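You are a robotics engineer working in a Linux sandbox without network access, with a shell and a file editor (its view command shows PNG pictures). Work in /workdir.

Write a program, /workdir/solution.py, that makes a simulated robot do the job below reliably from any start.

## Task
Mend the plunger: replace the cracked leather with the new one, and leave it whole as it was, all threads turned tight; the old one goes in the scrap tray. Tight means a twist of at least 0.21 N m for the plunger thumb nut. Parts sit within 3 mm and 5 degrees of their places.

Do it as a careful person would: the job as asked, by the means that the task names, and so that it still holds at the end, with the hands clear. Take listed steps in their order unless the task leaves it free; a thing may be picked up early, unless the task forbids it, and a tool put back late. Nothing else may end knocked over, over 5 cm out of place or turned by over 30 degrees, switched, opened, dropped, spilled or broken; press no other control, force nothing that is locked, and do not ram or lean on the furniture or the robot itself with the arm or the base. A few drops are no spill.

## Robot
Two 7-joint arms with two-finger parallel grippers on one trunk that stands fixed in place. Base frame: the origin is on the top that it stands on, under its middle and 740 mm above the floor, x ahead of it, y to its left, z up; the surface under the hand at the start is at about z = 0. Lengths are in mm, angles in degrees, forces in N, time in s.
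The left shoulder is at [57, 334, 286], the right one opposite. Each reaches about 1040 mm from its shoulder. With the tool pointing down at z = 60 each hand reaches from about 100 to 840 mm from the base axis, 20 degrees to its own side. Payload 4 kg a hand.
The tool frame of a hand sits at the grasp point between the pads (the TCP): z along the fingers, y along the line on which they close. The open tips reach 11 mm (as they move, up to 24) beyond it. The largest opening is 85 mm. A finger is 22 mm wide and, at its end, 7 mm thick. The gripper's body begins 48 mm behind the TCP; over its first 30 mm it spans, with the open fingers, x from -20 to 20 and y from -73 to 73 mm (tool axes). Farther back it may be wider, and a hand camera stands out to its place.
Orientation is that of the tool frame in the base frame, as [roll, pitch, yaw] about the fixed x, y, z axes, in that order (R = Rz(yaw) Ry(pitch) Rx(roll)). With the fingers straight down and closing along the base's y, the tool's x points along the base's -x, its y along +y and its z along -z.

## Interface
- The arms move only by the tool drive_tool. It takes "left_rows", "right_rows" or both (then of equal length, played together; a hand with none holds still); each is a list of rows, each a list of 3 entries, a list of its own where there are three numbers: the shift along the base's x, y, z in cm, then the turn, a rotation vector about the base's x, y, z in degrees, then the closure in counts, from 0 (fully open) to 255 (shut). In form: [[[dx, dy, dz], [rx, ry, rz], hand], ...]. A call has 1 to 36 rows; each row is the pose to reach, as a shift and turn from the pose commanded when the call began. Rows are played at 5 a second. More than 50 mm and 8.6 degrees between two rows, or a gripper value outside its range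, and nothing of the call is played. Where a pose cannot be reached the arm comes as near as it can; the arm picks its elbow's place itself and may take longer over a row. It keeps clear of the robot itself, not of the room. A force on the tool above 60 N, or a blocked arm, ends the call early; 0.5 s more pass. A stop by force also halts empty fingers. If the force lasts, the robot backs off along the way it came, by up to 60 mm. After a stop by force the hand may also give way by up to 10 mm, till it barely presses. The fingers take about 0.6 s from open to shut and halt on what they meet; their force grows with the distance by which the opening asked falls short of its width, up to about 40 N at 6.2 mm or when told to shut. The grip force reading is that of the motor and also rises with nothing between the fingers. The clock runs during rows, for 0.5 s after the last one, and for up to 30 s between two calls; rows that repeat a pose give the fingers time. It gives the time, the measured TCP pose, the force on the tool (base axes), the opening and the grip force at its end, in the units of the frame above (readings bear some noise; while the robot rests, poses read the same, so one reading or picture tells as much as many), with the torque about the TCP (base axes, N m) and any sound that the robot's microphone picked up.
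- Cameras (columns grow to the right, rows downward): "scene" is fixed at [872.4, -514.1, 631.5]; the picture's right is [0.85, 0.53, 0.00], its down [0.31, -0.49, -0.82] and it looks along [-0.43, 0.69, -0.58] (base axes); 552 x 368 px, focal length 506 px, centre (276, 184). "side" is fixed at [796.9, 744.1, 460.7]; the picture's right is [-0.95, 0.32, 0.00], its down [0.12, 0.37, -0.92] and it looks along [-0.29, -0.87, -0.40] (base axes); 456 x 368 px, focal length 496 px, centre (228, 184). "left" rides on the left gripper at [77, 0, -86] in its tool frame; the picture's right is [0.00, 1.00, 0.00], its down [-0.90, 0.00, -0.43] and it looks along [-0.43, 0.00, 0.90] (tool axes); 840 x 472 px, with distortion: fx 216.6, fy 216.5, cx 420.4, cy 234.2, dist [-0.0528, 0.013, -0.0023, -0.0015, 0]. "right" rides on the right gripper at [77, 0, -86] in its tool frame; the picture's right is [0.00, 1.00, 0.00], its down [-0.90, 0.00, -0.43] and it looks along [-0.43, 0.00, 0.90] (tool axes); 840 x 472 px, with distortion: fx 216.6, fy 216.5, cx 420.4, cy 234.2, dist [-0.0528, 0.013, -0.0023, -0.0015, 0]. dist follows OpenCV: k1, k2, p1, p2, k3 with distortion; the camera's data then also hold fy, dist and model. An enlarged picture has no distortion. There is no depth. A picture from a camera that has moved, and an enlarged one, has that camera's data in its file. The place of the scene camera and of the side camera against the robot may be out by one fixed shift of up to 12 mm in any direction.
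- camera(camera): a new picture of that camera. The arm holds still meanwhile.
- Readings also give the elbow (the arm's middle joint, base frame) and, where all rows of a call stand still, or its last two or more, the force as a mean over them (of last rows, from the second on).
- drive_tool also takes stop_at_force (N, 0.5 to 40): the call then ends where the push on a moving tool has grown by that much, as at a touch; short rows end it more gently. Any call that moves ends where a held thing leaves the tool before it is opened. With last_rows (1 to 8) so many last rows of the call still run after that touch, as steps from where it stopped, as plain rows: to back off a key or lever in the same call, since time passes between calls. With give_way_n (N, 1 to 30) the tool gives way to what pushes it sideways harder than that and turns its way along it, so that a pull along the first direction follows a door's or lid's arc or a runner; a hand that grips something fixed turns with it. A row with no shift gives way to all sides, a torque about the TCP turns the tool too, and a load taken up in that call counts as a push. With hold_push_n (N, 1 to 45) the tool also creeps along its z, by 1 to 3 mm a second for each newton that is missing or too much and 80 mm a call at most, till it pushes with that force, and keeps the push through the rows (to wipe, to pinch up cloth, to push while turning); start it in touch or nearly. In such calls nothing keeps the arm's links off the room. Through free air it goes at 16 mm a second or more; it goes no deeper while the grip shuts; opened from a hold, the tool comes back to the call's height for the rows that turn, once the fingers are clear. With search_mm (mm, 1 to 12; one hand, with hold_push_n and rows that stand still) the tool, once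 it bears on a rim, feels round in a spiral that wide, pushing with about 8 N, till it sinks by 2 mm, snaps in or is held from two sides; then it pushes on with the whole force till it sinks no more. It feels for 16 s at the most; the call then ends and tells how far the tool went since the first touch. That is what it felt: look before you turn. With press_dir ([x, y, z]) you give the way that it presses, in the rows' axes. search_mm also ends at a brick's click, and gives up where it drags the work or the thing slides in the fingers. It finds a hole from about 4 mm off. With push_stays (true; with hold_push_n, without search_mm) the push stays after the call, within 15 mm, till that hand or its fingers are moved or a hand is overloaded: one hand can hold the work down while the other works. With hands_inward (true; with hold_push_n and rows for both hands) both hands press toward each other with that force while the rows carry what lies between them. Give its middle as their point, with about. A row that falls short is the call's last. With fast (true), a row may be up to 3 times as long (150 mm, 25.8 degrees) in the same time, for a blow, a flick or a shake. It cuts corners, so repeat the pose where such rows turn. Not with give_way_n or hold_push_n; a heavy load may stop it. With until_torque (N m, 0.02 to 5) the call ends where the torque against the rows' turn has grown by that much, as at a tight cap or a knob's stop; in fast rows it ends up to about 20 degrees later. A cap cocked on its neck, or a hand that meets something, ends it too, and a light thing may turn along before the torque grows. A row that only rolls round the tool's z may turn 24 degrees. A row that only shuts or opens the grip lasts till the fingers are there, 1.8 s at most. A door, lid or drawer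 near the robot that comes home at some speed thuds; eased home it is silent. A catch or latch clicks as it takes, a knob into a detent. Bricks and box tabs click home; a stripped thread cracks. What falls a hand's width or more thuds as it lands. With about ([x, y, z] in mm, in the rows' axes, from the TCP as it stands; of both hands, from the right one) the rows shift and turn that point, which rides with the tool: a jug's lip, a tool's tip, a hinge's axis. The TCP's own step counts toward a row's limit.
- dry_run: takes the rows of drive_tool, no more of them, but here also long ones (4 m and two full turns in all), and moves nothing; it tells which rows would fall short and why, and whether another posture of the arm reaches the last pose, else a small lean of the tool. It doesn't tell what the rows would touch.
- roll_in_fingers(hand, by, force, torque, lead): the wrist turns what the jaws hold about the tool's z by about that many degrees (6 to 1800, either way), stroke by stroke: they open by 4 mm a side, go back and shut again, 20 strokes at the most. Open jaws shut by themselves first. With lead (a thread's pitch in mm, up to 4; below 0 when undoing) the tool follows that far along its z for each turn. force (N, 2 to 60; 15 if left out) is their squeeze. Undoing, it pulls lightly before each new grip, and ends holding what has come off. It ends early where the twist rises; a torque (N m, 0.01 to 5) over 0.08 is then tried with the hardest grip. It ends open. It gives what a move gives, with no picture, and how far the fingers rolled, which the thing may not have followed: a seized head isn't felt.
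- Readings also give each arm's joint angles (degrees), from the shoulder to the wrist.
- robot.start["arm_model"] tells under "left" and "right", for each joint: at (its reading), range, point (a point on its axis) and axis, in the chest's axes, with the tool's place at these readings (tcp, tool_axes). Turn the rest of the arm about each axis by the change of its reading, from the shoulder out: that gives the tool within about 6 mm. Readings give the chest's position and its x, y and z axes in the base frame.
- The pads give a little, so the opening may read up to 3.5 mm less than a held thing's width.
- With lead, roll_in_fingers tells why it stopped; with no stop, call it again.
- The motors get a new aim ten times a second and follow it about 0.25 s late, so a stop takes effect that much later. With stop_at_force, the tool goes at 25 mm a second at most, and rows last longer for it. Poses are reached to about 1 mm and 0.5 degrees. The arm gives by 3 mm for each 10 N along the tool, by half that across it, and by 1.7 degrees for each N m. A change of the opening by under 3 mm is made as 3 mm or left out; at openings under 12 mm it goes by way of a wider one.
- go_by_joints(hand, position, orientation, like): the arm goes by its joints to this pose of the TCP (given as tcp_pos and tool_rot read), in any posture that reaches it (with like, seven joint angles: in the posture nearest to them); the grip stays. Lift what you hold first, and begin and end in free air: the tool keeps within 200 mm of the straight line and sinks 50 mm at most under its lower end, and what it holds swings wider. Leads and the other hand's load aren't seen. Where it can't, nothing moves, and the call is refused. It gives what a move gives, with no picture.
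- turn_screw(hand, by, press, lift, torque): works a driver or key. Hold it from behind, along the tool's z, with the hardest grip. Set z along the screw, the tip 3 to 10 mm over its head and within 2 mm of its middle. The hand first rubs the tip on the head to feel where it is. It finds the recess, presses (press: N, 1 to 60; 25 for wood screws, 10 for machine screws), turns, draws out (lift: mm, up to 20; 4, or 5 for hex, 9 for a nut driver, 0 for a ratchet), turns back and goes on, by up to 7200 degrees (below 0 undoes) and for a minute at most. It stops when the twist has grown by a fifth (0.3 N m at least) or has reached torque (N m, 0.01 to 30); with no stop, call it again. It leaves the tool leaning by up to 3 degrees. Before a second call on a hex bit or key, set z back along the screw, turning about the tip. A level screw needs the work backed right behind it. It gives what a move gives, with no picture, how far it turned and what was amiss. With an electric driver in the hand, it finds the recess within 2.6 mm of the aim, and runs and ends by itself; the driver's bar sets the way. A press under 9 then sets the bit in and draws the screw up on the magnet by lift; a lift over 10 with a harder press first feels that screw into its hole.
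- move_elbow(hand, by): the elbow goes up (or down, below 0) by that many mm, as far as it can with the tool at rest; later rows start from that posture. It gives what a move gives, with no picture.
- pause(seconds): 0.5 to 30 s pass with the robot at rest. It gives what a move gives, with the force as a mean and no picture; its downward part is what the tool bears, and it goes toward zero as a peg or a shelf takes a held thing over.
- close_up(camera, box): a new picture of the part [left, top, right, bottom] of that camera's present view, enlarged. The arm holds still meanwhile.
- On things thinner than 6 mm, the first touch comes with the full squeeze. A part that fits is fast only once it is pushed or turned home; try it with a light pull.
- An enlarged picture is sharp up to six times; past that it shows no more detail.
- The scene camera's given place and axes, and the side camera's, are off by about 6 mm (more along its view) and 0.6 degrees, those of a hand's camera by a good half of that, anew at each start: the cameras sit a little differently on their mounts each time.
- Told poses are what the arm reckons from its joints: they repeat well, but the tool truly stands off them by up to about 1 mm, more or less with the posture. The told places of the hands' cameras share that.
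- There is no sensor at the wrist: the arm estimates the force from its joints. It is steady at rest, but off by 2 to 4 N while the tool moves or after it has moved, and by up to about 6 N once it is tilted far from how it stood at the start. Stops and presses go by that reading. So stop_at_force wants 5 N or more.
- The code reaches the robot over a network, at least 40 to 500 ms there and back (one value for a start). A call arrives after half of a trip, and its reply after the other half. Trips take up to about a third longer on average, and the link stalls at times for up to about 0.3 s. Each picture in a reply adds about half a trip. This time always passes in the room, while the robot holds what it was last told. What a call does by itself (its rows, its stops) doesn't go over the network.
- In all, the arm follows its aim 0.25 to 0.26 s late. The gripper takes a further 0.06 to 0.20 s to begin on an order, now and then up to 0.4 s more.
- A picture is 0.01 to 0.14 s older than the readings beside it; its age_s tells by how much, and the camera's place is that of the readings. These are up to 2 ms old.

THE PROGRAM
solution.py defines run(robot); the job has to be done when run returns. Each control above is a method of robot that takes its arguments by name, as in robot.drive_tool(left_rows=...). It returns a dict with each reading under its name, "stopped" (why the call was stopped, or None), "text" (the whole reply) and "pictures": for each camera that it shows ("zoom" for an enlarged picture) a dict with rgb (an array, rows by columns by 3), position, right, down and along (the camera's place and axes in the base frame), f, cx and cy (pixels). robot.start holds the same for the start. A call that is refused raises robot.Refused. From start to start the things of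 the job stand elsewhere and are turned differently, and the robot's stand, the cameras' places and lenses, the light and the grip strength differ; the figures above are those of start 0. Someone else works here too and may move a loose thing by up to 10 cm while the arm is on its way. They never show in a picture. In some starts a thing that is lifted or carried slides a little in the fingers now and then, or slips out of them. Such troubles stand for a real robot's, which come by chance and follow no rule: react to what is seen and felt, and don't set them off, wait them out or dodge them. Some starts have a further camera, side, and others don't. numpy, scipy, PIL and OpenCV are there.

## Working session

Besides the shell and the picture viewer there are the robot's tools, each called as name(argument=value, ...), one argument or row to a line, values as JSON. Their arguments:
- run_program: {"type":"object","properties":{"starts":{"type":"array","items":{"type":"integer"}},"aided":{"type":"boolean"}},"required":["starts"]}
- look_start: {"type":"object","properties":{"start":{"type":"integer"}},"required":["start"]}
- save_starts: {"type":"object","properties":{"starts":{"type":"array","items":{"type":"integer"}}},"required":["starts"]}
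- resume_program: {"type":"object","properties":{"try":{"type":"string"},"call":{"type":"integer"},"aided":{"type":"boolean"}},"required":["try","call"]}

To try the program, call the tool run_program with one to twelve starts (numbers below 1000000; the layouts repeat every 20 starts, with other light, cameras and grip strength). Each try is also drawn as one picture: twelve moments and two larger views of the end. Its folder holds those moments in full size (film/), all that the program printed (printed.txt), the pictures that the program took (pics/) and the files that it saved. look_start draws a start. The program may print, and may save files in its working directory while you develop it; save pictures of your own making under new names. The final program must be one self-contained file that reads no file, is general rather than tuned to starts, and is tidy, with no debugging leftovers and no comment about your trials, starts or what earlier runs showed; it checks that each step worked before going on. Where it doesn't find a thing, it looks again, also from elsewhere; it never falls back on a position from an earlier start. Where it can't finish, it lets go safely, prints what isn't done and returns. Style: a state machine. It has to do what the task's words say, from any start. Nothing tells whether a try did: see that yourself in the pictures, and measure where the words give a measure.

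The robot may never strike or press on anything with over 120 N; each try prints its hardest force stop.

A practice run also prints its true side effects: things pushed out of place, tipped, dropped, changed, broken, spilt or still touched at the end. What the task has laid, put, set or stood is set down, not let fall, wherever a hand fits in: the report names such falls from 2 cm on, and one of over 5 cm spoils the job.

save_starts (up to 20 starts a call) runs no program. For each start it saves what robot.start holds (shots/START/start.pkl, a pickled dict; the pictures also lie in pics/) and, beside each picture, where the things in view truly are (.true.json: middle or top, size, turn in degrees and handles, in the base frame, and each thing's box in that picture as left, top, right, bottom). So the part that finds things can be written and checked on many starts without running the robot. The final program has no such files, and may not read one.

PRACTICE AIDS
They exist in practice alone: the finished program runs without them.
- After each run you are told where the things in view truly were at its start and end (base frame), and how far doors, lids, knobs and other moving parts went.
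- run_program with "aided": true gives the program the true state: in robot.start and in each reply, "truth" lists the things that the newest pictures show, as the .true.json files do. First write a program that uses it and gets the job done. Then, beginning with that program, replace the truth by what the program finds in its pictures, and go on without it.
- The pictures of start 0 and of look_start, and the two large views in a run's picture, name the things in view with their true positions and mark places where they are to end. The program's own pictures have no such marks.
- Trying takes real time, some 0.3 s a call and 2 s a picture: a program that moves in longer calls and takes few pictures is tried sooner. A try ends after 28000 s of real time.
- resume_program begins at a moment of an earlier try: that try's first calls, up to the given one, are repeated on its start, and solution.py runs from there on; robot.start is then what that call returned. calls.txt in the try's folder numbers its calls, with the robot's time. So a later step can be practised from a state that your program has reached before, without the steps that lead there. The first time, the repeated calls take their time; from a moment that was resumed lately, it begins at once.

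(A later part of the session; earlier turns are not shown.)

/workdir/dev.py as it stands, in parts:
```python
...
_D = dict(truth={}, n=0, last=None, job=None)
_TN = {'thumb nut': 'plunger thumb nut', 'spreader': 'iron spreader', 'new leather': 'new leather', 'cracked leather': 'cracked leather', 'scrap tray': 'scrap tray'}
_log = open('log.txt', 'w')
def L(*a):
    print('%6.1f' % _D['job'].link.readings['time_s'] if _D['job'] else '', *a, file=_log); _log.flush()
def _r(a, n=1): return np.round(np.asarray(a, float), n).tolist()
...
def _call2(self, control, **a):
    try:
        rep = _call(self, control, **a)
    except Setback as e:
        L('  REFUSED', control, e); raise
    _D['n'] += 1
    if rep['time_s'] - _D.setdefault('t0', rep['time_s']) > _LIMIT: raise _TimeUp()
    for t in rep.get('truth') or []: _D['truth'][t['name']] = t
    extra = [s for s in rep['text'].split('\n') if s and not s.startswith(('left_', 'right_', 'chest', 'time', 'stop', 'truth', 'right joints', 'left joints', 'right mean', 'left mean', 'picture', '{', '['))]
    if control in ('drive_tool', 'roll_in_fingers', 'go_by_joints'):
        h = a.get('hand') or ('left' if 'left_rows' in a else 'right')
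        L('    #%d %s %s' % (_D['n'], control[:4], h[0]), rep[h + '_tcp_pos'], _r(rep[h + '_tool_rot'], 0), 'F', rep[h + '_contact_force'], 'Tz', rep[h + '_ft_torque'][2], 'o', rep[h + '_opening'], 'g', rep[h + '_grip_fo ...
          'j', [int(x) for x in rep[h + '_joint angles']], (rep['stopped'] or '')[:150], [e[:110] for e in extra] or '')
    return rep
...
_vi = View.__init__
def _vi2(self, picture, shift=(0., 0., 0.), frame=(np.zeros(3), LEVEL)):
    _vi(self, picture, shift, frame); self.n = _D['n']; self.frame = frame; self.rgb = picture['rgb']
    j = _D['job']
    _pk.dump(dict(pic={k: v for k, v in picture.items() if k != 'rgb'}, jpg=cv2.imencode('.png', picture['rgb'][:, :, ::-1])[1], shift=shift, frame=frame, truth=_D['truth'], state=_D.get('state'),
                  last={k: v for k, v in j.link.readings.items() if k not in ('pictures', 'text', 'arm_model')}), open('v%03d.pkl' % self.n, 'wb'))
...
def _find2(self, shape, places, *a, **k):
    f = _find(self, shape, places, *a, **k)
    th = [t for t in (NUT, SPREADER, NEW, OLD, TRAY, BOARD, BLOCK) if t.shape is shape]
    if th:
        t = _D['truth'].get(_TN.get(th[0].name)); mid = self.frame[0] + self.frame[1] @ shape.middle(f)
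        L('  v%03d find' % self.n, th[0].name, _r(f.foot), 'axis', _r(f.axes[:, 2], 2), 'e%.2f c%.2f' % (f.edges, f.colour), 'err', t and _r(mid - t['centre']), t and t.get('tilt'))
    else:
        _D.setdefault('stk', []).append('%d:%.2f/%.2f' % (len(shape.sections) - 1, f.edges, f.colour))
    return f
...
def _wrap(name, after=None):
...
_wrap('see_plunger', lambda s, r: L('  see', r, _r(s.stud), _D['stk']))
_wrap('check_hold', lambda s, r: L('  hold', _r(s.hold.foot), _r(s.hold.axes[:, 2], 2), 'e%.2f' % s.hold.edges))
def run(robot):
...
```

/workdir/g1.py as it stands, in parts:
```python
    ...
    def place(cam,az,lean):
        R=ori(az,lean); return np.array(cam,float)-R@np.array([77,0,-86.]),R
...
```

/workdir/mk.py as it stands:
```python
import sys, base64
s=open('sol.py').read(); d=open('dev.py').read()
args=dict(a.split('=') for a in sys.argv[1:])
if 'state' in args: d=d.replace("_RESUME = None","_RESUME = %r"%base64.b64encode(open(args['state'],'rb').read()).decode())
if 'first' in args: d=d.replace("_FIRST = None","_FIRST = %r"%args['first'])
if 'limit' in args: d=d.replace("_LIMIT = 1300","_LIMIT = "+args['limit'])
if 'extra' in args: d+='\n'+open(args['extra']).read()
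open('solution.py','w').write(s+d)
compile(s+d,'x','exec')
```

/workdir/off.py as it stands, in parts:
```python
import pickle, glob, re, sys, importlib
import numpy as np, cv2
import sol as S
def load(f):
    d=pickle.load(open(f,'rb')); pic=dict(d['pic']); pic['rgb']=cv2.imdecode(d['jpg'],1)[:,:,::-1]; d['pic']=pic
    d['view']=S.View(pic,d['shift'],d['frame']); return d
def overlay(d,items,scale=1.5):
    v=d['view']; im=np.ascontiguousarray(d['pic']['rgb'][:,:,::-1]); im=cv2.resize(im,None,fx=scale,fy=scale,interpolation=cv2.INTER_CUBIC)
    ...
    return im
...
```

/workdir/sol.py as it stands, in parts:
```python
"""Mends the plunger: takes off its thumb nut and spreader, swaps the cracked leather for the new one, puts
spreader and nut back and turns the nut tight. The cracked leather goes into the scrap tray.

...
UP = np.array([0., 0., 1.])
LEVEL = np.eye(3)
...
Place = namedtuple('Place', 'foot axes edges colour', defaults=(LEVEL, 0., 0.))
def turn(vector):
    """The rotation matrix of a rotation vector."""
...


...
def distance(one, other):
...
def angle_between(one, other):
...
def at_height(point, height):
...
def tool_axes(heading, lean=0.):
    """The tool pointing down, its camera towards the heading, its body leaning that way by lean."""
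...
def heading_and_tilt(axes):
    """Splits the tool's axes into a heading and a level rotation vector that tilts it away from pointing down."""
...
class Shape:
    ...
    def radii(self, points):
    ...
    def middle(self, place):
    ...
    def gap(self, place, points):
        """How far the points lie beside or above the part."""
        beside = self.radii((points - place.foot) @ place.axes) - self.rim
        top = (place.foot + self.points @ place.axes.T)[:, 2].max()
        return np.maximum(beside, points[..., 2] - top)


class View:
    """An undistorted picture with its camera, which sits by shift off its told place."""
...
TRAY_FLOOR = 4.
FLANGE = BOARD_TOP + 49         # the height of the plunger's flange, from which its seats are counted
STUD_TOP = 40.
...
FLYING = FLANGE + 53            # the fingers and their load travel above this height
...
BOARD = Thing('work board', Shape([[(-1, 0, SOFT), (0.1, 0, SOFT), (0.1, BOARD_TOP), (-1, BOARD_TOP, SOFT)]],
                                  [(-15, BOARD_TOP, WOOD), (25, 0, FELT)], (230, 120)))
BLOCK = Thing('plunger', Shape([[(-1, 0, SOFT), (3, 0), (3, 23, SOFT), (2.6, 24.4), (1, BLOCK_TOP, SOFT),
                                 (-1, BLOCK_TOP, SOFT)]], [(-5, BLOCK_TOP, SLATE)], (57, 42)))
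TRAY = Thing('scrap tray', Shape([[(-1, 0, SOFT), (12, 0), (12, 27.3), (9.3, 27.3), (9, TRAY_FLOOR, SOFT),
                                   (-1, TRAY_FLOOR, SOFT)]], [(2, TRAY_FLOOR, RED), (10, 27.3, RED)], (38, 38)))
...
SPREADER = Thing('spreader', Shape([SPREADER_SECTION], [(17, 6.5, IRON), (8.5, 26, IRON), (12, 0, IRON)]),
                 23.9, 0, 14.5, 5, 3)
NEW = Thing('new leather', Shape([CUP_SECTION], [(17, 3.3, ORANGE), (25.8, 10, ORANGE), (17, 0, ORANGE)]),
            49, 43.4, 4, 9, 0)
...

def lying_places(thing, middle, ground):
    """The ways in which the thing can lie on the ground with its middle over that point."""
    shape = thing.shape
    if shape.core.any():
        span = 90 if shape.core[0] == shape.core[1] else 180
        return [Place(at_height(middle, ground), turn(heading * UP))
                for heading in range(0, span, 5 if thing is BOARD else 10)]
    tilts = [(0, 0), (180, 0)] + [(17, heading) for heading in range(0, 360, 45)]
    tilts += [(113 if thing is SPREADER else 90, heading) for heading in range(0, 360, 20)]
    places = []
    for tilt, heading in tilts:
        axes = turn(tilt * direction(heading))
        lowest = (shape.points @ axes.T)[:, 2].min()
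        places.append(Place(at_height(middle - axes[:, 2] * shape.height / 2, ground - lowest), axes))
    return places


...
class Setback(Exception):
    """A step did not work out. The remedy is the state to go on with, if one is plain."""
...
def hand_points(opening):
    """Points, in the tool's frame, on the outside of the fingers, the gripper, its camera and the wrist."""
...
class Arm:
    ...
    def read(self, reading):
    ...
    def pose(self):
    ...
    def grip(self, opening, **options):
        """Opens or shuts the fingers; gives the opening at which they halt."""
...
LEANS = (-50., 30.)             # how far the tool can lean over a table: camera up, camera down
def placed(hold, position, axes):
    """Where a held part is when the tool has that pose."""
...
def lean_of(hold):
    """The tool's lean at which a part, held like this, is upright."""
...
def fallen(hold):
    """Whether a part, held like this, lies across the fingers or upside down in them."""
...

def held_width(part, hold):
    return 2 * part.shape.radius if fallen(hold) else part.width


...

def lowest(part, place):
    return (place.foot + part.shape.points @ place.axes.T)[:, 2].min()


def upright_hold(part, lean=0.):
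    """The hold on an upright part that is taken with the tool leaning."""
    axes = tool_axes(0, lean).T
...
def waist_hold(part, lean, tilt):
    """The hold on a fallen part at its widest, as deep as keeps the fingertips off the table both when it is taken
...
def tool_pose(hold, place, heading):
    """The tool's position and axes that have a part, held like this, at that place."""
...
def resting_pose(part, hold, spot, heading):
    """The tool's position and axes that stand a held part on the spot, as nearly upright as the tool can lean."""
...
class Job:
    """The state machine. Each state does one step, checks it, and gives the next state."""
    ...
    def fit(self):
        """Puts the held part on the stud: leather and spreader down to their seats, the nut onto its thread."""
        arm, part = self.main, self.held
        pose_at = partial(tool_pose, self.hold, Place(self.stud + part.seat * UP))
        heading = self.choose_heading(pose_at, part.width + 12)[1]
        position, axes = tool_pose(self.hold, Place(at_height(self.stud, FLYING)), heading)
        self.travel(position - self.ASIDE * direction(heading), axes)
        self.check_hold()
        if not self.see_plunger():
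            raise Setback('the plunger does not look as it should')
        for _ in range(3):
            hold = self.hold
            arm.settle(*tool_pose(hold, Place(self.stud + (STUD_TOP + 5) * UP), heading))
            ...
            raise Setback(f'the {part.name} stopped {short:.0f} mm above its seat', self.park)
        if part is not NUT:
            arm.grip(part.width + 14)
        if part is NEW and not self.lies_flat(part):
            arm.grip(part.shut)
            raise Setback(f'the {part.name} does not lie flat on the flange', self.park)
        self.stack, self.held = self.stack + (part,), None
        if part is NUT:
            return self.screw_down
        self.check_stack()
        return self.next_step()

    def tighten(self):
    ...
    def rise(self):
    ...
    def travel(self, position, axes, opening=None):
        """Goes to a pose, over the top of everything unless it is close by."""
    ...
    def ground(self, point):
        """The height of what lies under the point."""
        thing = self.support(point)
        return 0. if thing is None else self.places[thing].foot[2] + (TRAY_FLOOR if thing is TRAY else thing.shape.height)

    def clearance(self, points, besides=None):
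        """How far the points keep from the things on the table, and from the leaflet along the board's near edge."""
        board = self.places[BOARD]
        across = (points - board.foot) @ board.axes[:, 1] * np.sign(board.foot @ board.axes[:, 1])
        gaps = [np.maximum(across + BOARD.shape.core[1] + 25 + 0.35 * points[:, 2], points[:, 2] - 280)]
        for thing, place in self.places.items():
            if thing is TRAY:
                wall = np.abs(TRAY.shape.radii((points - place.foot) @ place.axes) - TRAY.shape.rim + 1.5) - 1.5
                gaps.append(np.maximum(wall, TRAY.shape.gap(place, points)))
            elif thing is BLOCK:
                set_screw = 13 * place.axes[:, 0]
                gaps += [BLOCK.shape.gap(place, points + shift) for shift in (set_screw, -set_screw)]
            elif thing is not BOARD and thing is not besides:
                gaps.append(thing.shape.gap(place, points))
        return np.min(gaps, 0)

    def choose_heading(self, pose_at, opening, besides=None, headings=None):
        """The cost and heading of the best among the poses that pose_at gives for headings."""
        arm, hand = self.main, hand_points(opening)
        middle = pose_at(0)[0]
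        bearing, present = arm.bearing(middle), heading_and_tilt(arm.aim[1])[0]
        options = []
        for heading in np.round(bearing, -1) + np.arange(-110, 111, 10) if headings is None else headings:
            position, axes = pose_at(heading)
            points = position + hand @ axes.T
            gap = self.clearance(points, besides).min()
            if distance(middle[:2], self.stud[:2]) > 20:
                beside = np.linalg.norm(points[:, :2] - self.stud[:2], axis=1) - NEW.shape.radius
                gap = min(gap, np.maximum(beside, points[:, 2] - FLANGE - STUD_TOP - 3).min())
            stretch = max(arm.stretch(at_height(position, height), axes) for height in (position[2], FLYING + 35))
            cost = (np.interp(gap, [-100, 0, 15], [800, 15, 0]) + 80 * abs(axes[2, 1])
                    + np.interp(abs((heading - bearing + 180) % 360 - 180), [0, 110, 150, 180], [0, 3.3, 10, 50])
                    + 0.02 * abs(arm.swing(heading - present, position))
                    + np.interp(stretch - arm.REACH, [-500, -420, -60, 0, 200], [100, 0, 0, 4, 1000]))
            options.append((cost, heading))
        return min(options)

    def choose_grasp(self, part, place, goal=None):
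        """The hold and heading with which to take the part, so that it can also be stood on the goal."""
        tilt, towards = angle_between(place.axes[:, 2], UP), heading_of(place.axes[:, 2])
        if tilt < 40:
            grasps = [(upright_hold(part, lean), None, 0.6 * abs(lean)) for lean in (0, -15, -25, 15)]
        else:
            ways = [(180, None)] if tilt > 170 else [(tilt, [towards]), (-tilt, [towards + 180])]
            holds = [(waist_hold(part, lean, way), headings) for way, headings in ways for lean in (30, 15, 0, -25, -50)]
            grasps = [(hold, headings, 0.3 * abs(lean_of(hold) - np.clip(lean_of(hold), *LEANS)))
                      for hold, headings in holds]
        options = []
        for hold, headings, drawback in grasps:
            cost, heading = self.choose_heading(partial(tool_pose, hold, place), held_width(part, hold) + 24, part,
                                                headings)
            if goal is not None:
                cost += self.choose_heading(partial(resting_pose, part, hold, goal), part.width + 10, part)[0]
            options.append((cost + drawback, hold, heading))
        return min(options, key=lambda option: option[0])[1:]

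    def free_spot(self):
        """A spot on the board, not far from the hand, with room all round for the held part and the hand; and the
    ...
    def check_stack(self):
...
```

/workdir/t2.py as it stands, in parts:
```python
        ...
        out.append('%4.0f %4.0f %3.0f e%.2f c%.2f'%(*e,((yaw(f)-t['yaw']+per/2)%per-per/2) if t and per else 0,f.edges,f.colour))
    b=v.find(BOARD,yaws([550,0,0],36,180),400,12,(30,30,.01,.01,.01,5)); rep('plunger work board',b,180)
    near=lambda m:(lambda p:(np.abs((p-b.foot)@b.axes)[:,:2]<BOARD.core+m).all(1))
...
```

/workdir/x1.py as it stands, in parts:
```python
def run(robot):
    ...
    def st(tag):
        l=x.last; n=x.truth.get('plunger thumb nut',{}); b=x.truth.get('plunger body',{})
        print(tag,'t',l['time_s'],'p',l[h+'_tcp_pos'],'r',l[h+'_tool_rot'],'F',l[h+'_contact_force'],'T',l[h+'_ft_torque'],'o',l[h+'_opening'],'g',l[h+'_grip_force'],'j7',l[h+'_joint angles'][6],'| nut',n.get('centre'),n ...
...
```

```bash
cd /workdir && cat > ed3.py <<'EOF'
s=open('sol.py').read()
def rep(a,b,n=1):
    global s
    assert s.count(a)==n,(s.count(a),a)
    s=s.replace(a,b)
rep('''        beside = self.radii((points - place.foot) @ place.axes) - self.rim
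        top =''','''        beside = self.radii((points - self.middle(place)) @ (place.axes if self.core.any() else LEVEL)) - self.rim
        top =''')
rep('''        lowest = (shape.points @ axes.T)[:, 2].min()
        places.append(Place(at_height(middle - axes[:, 2] * shape.height / 2, ground - lowest), axes))
''','''        foot = at_height(middle - axes[:, 2] * shape.height / 2, ground - lowest(thing, Place(np.zeros(3), axes)))
        places.append(Place(foot, axes))
''')
rep('''def lowest(part, place):
    return (place.foot + part.shape.points @ place.axes.T)[:, 2].min()


''','')
rep('''def lying_places(thing''','''def lowest(part, place):
    """The height of the part's lowest point."""
    return (place.foot + part.shape.points @ place.axes.T)[:, 2].min()


def lying_places(thing''')
rep('''        return 0. if thing is None else self.places[thing].foot[2] + (TRAY_FLOOR if thing is TRAY else thing.shape.height)
''','''        if thing is None:
            return 0.
        return self.places[thing].foot[2] + (TRAY_FLOOR if thing is TRAY else thing.shape.height)
''')
rep('''        for thing, place in self.places.items():
            if thing is TRAY:''','''        for thing, place in self.places.items():
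            if thing in (BOARD, besides):
                continue
            if thing is TRAY:''')
rep('''                gaps += [BLOCK.shape.gap(place, points + shift) for shift in (set_screw, -set_screw)]
            elif thing is not BOARD and thing is not besides:
''','''                gaps += [BLOCK.shape.gap(place, points + shift) for shift in (set_screw, -set_screw)]
                beside = np.linalg.norm((points - self.stud)[:, :2], axis=1) - NEW.shape.radius
                gaps.append(np.maximum(beside, points[:, 2] - FLANGE - STUD_TOP - 3))
            else:
''')
rep('''        middle = pose_at(0)[0]
        bearing, present = arm.bearing(middle), heading''','''        bearing, present = arm.bearing(pose_at(0)[0]), heading''')
rep('''            points = position + hand @ axes.T
            gap = self.clearance(points, besides).min()
            if distance(middle[:2], self.stud[:2]) > 20:
                beside = np.linalg.norm(points[:, :2] - self.stud[:2], axis=1) - NEW.shape.radius
                gap = min(gap, np.maximum(beside, points[:, 2] - FLANGE - STUD_TOP - 3).min())
''','''            gap = self.clearance(position + hand @ axes.T, besides).min()
''')
rep('''            holds = [(waist_hold(part, lean, way), headings) for way, headings in ways for lean in (30, 15, 0, -25, -50)]
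            grasps = [(hold, headings, 0.3 * abs(lean_of(hold) - np.clip(lean_of(hold), *LEANS)))
                      for hold, headings in holds]
''','''            grasps = [(waist_hold(part, lean, way), headings, 0.3 * tilt_left(lean - way))
                      for way, headings in ways for lean in (30, 15, 0, -25, -50)]
''')
rep('''held_width(part, hold) + 24, part,
                                                headings)''','''held_width(part, hold) + 24,
                                                BLOCK if part in self.stack else part, headings)''')
rep('''def held_width(part, hold):''','''def tilt_left(lean):
    """How far from upright a part is set down that would be upright at this lean of the tool."""
    lean = (lean + 180) % 360 - 180
    return abs(lean - np.clip(lean, *LEANS))


def held_width(part, hold):''')
rep("self.choose_heading(pose_at, part.width + 12)[1]","self.choose_heading(pose_at, part.width + 12, BLOCK)[1]")
rep('''            return self.screw_down
        self.check_stack()
''','''            return self.screw_down
        self.rise()
        self.check_stack()
''')
open('sol.py','w').write(s)

s=open('dev.py').read()
rep("def _vi2(self, picture, shift=(0., 0., 0.), frame=(np.zeros(3), LEVEL)):\n    _vi(self, picture, shift, frame); self.n = _D['n']; self.frame = frame; self.rgb = picture['rgb']",
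    "def _vi2(self, picture, shift=(0., 0., 0.)):\n    _vi(self, picture, shift); self.n = _D['vn'] = _D['n']")
rep("shift=shift, frame=frame, truth","shift=shift, truth")
rep("mid = self.frame[0] + self.frame[1] @ shape.middle(f)","mid = shape.middle(f)")
rep("_wrap('check_hold', lambda s, r: L('  hold', _r(s.hold.foot), _r(s.hold.axes[:, 2], 2), 'e%.2f' % s.hold.edges))",
'''_sh = Job.see_hold
def _sh2(self, part, hold, lifted):
    h = _sh(self, part, hold, lifted); t = _D['truth'].get(_TN[part.name]); p, a = self.main.pose()
    L('  v%03d hold' % _D['vn'], part.name, 'lifted' if lifted else 'standing', _r(h.foot), 'lean %.1f' % lean_of(h), 'moved', _r(h.foot - hold.foot), 'e%.2f' % h.edges, 'err', t and _r((part.shape.middle(placed(h, p, a)) - t['centre']) @ a), t and t.get('tilt'))
    return h
Job.see_hold = _sh2
_sl = Job.see_loose
def _sl2(self, part, believed):
    f = _sl(self, part, believed); t = _D['truth'].get(_TN[part.name])
    L('  v%03d loose' % _D['vn'], part.name, _r(f.foot), 'tilt %.0f' % angle_between(f.axes[:, 2], UP), 'e%.2f c%.2f' % (f.edges, f.colour), 'err', t and _r(part.shape.middle(f) - t['centre']), t and t.get('tilt'))
    return f
Job.see_loose = _sl2''')
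open('dev.py','w').write(s)
s=open('off.py').read()
rep("S.View(pic,d['shift'],d['frame'])","S.View(pic,d['shift'])")
open('off.py','w').write(s)
EOF
python3 ed3.py && python3 -c "import sol" && awk 'length>120 {print FILENAME": "FNR": "length}' sol.py
cat > fake.py <<'EOF'
"""A kinematic stand-in for planning tests: builds a Job from truth of a start, without a robot."""
import pickle, json, glob, numpy as np, sol as S
def things(s):
    names={}
    for f in glob.glob('shots/%d/pics/*.true.json'%s)+glob.glob('shots/%d/*.true.json'%s):
        d=json.load(open(f)); L=d if isinstance(d,list) else d.get('things',d)
        for t in L: names[t['name']]=t
    return names
def job(s):
    class R: start=pickle.load(open('shots/%d/start.pkl'%s,'rb'))
    j=S.Job(R); T=things(s)
    def P(n,z): t=T[n]; return S.Place(S.at_height(t['centre'],z),S.turn(t.get('yaw',0)*S.UP))
    j.stud=S.at_height(T['iron spreader']['centre'],S.FLANGE)
    j.places={S.BOARD:P('plunger work board',0),S.BLOCK:S.Place(S.at_height(j.stud,9),P('plunger body',9).axes),S.NEW:S.Place(S.at_height(T['new leather']['centre'],9))}
    if 'scrap tray' in T: j.places[S.TRAY]=P('scrap tray',9)
    j.main,j.helper=sorted(j.arms,key=lambda arm:max(S.distance(j.places[S.BLOCK].foot,arm.shoulder)+60,S.distance(j.places[S.NEW].foot,arm.shoulder)))
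    return j
def put(j,position,axes):
    a=j.main; a.aim=position,axes
    j7=-a.side*((S.heading_and_tilt(axes)[0]-a.bearing(position)+180)%360-180)
    j.link.readings={**j.link.readings,a.name+'_joint angles':[0]*6+[j7]}
EOF
cat > t11.py <<'EOF'
from fake import *
import time
np.set_printoptions(suppress=True,precision=0)
for s in (0,4,10,12,13):
    j=job(s); arm=j.main; print('start',s,arm.name,'stud',j.stud,'bearing %.0f'%arm.bearing(j.stud))
    hold=S.upright_hold(S.SPREADER,20); put(j,*S.tool_pose(hold,S.Place(j.stud+45*S.UP),80*arm.side))
    j.held,j.hold=S.SPREADER,hold; t=time.time(); print('  park',j.free_spot(),'%.1fs'%(time.time()-t))
    b=j.places[S.BOARD]; j.held=None; j.stack=(S.OLD,)
    for part in (S.SPREADER,S.NUT,S.NEW):
      for k in (1,10,15,19):
        mid=j.stud-110*b.axes[:,0]; pl=S.lying_places(part,mid,9)[k]; put(j,mid+100*S.UP,S.tool_axes(arm.bearing(mid)))
        t=time.time(); hold,h=j.choose_grasp(part,pl); pos,ax=S.tool_pose(hold,pl,h); put(j,pos,ax)
        j.held,j.hold=part,hold; spot,h2=j.free_spot(); j.held=None
        p2,a2=S.resting_pose(part,hold,spot,h2); hp=S.hand_points(2*part.shape.radius)
        print('  ',part.name,'tilt %.0f'%S.angle_between(pl.axes[:,2],S.UP),'pick head %.0f lean %.0f'%(h,S.angle_between(ax[:,2],-S.UP)),'phi %.0f'%S.lean_of(hold),'grip',hold.foot+part.waist*hold.axes[:,2],'low %.1f'%((pos+hp@ax.T)[:,2].min()-9),'| spot',spot,'head',h2,'left %.0f'%S.tilt_left(S.lean_of(hold)),'low %.1f'%((p2+hp@a2.T)[:,2].min()-9),'gap %.0f'%j.clearance(p2+hp@a2.T).min(),'%.1fs'%(time.time()-t))
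      if s: break
EOF
python3 t11.py
```

```text
start 0 left stud [543.  32.  58.] bearing -32
  park (array([441.,  92.,   9.]), np.float64(10.0)) 0.0s
   spreader tilt 180 pick head -100 lean 15 phi -165 grip [ 0.  0. 13.] low 9.5 | spot [607. -81.   9.] head -30.0 left 115 low 5.0 gap 13 0.1s
   spreader tilt 113 pick head -90 lean 15 phi -98 grip [ 0.  0. 13.] low 7.7 | spot [607. -81.   9.] head 30.0 left 48 low 3.8 gap 17 0.0s
   spreader tilt 113 pick head 10 lean 15 phi -98 grip [ 0.  0. 13.] low 7.7 | spot [607. -81.   9.] head 30.0 left 48 low 3.8 gap 17 0.0s
   spreader tilt 113 pick head 270 lean 0 phi 113 grip [ 0.  0. 13.] low 10.2 | spot [607. -81.   9.] head -150.0 left 83 low 6.9 gap 24 0.0s
   thumb nut tilt 180 pick head -90 lean 15 phi -165 grip [ 6.  0. 21.] low 1.8 | spot [587. -88.   9.] head -40.0 left 115 low 2.1 gap 11 0.1s
   thumb nut tilt 90 pick head -90 lean 0 phi -90 grip [-3.  0. 14.] low 6.8 | spot [611. -65.   9.] head 30.0 left 40 low 2.1 gap 17 0.0s
   thumb nut tilt 90 pick head 10 lean 15 phi -75 grip [-6.  0. 14.] low 2.7 | spot [611. -65.   9.] head 30.0 left 25 low 2.3 gap 17 0.0s
   thumb nut tilt 90 pick head 270 lean 0 phi 90 grip [ 0.  0. 14.] low 6.8 | spot [611. -65.   9.] head -140.0 left 60 low 2.9 gap 25 0.0s
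   new leather tilt 180 pick head -50 lean 25 phi 155 grip [-6.  0. 17.] low 2.1 | spot [601. -77.   9.] head -150.0 left 125 low 13.8 gap 23 0.0s
   new leather tilt 90 pick head -90 lean 15 phi -75 grip [ 0.  0. 12.] low 14.4 | spot [601. -77.   9.] head -30.0 left 25 low 2.9 gap 10 0.0s
   new leather tilt 90 pick head 10 lean 15 phi -75 grip [ 0.  0. 12.] low 14.4 | spot [601. -77.   9.] head -30.0 left 25 low 2.9 gap 10 0.0s
   new leather tilt 90 pick head 270 lean 0 phi 90 grip [ 0.  0. 12.] low 16.9 | spot [601. -77.   9.] head -150.0 left 60 low 12.3 gap 21 0.0s
start 4 right stud [433.  44.  58.] bearing 45
  park (array([362., -55.,   9.]), np.float64(20.0)) 0.0s
   spreader tilt 180 pick head 70 lean 50 phi 130 grip [ 0.  0. 13.] low 6.8 | spot [390. -98.   9.] head 40.0 left 100 low 7.0 gap 28 0.0s
   spreader tilt 113 pick head 90 lean 50 phi 63 grip [ 3.  0. 13.] low 2.7 | spot [390. -98.   9.] head 40.0 left 33 low 3.1 gap 24 0.0s
   spreader tilt 113 pick head 10 lean 30 phi -83 grip [-3.  0. 13.] low 4.4 | spot [496. -93.   9.] head 60.0 left 33 low 3.0 gap 19 0.1s
   spreader tilt 113 pick head 90 lean 0 phi -113 grip [ 0.  0. 13.] low 10.2 | spot [390. -98.   9.] head 90.0 left 63 low 5.6 gap 27 0.0s
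start 10 left stud [443.   5.  58.] bearing -40
  park (array([308., -63.,   9.]), np.float64(-50.0)) 0.0s
   spreader tilt 180 pick head -120 lean 30 phi -150 grip [ 0.  0. 13.] low 7.7 | spot [295. -81.   9.] head -150.0 left 100 low 6.1 gap 14 0.0s
   spreader tilt 113 pick head -90 lean 30 phi -83 grip [-3.  0. 13.] low 4.4 | spot [308. -63.   9.] head -150.0 left 33 low 3.0 gap 11 0.0s
   spreader tilt 113 pick head 10 lean 0 phi -113 grip [ 0.  0. 13.] low 10.2 | spot [295. -81.   9.] head -150.0 left 63 low 5.6 gap 14 0.0s
   spreader tilt 113 pick head 270 lean 50 phi 63 grip [ 3.  0. 13.] low 2.7 | spot [308. -63.   9.] head -60.0 left 33 low 3.1 gap 29 0.0s
start 12 right stud [ 559. -105.   58.] bearing 25
  park (array([553.,  34.,   9.]), np.float64(-50.0)) 0.0s
   spreader tilt 180 pick head 70 lean 50 phi 130 grip [ 0.  0. 13.] low 6.8 | spot [ 447. -130.    9.] head 100.0 left 100 low 7.0 gap 19 0.0s
   spreader tilt 113 pick head 90 lean 50 phi 63 grip [ 3.  0. 13.] low 2.7 | spot [ 447. -130.    9.] head 100.0 left 33 low 3.1 gap 17 0.0s
   spreader tilt 113 pick head 10 lean 30 phi -83 grip [-3.  0. 13.] low 4.4 | spot [ 447. -130.    9.] head 70.0 left 33 low 3.0 gap 19 0.0s
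   spreader tilt 113 pick head 90 lean 0 phi -113 grip [ 0.  0. 13.] low 10.2 | spot [ 447. -130.    9.] head 70.0 left 63 low 5.6 gap 14 0.0s
start 13 left stud [585.  93.  58.] bearing -25
  park (array([587., 240.,   9.]), np.float64(-10.0)) 0.1s
   spreader tilt 180 pick head -110 lean 30 phi -150 grip [ 0.  0. 13.] low 7.7 | spot [576. -72.   9.] head -40.0 left 100 low 6.1 gap 17 0.1s
   spreader tilt 113 pick head -90 lean 15 phi -98 grip [ 0.  0. 13.] low 7.7 | spot [576. -72.   9.] head -40.0 left 48 low 3.8 gap 17 0.1s
   spreader tilt 113 pick head 10 lean 0 phi -113 grip [ 0.  0. 13.] low 10.2 | spot [576. -72.   9.] head -40.0 left 63 low 5.6 gap 18 0.1s
   spreader tilt 113 pick head 90 lean 0 phi -113 grip [ 0.  0. 13.] low 10.2 | spot [577. -49.   9.] head 40.0 left 63 low 5.6 gap 21 0.1s
```

```bash
cd /workdir && sed -i 's/0.3 \* tilt_left(lean - way)/0.4 * tilt_left(lean - way)/' sol.py && cat > drop1.py <<'EOF'
_drops = dict(left=None)
def _dropper(name):
    f = getattr(Job, name)
    @_ft.wraps(f)
    def g(self):
        if _drops['left'] is None:
            seed = int(abs(self.link.robot.start['left_tcp_pos'][0]) * 10 + abs(self.link.robot.start['right_tcp_pos'][1]) * 10)
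            _drops['rng'] = np.random.default_rng(seed); _drops['left'] = _DROPS(seed)
        if self.held in _WHICH and _drops['left'] and not fallen(self.hold):
            _drops['left'] -= 1; rng = _drops['rng']; arm = self.main
            along = self.places[BOARD].axes[:, 0] * rng.choice([-1, 1])
            spot = self.stud + rng.uniform(*_RANGE) * turn(rng.uniform(-60, 60) * UP) @ along
            heading = heading_and_tilt(arm.aim[1])[0]
            position, axes = tool_pose(self.hold, Place(at_height(spot, FLYING)), heading)
            self.travel(position, axes)
            L('DROP', self.held.name, 'at', _r(spot - self.stud))
            arm.grip(arm.read('opening') + 8); arm.grip(0)
            raise Setback('dropped on purpose')
        return f(self)
    setattr(Job, name, g)
_DROPS = lambda seed: [0, 2, 2][seed % 3]
_WHICH = (SPREADER,)
_RANGE = (18, 75)
_dropper('park'); _dropper('fit')
EOF
python3 mk.py limit=1500 extra=drop1.py
```

```text
(no output)
```

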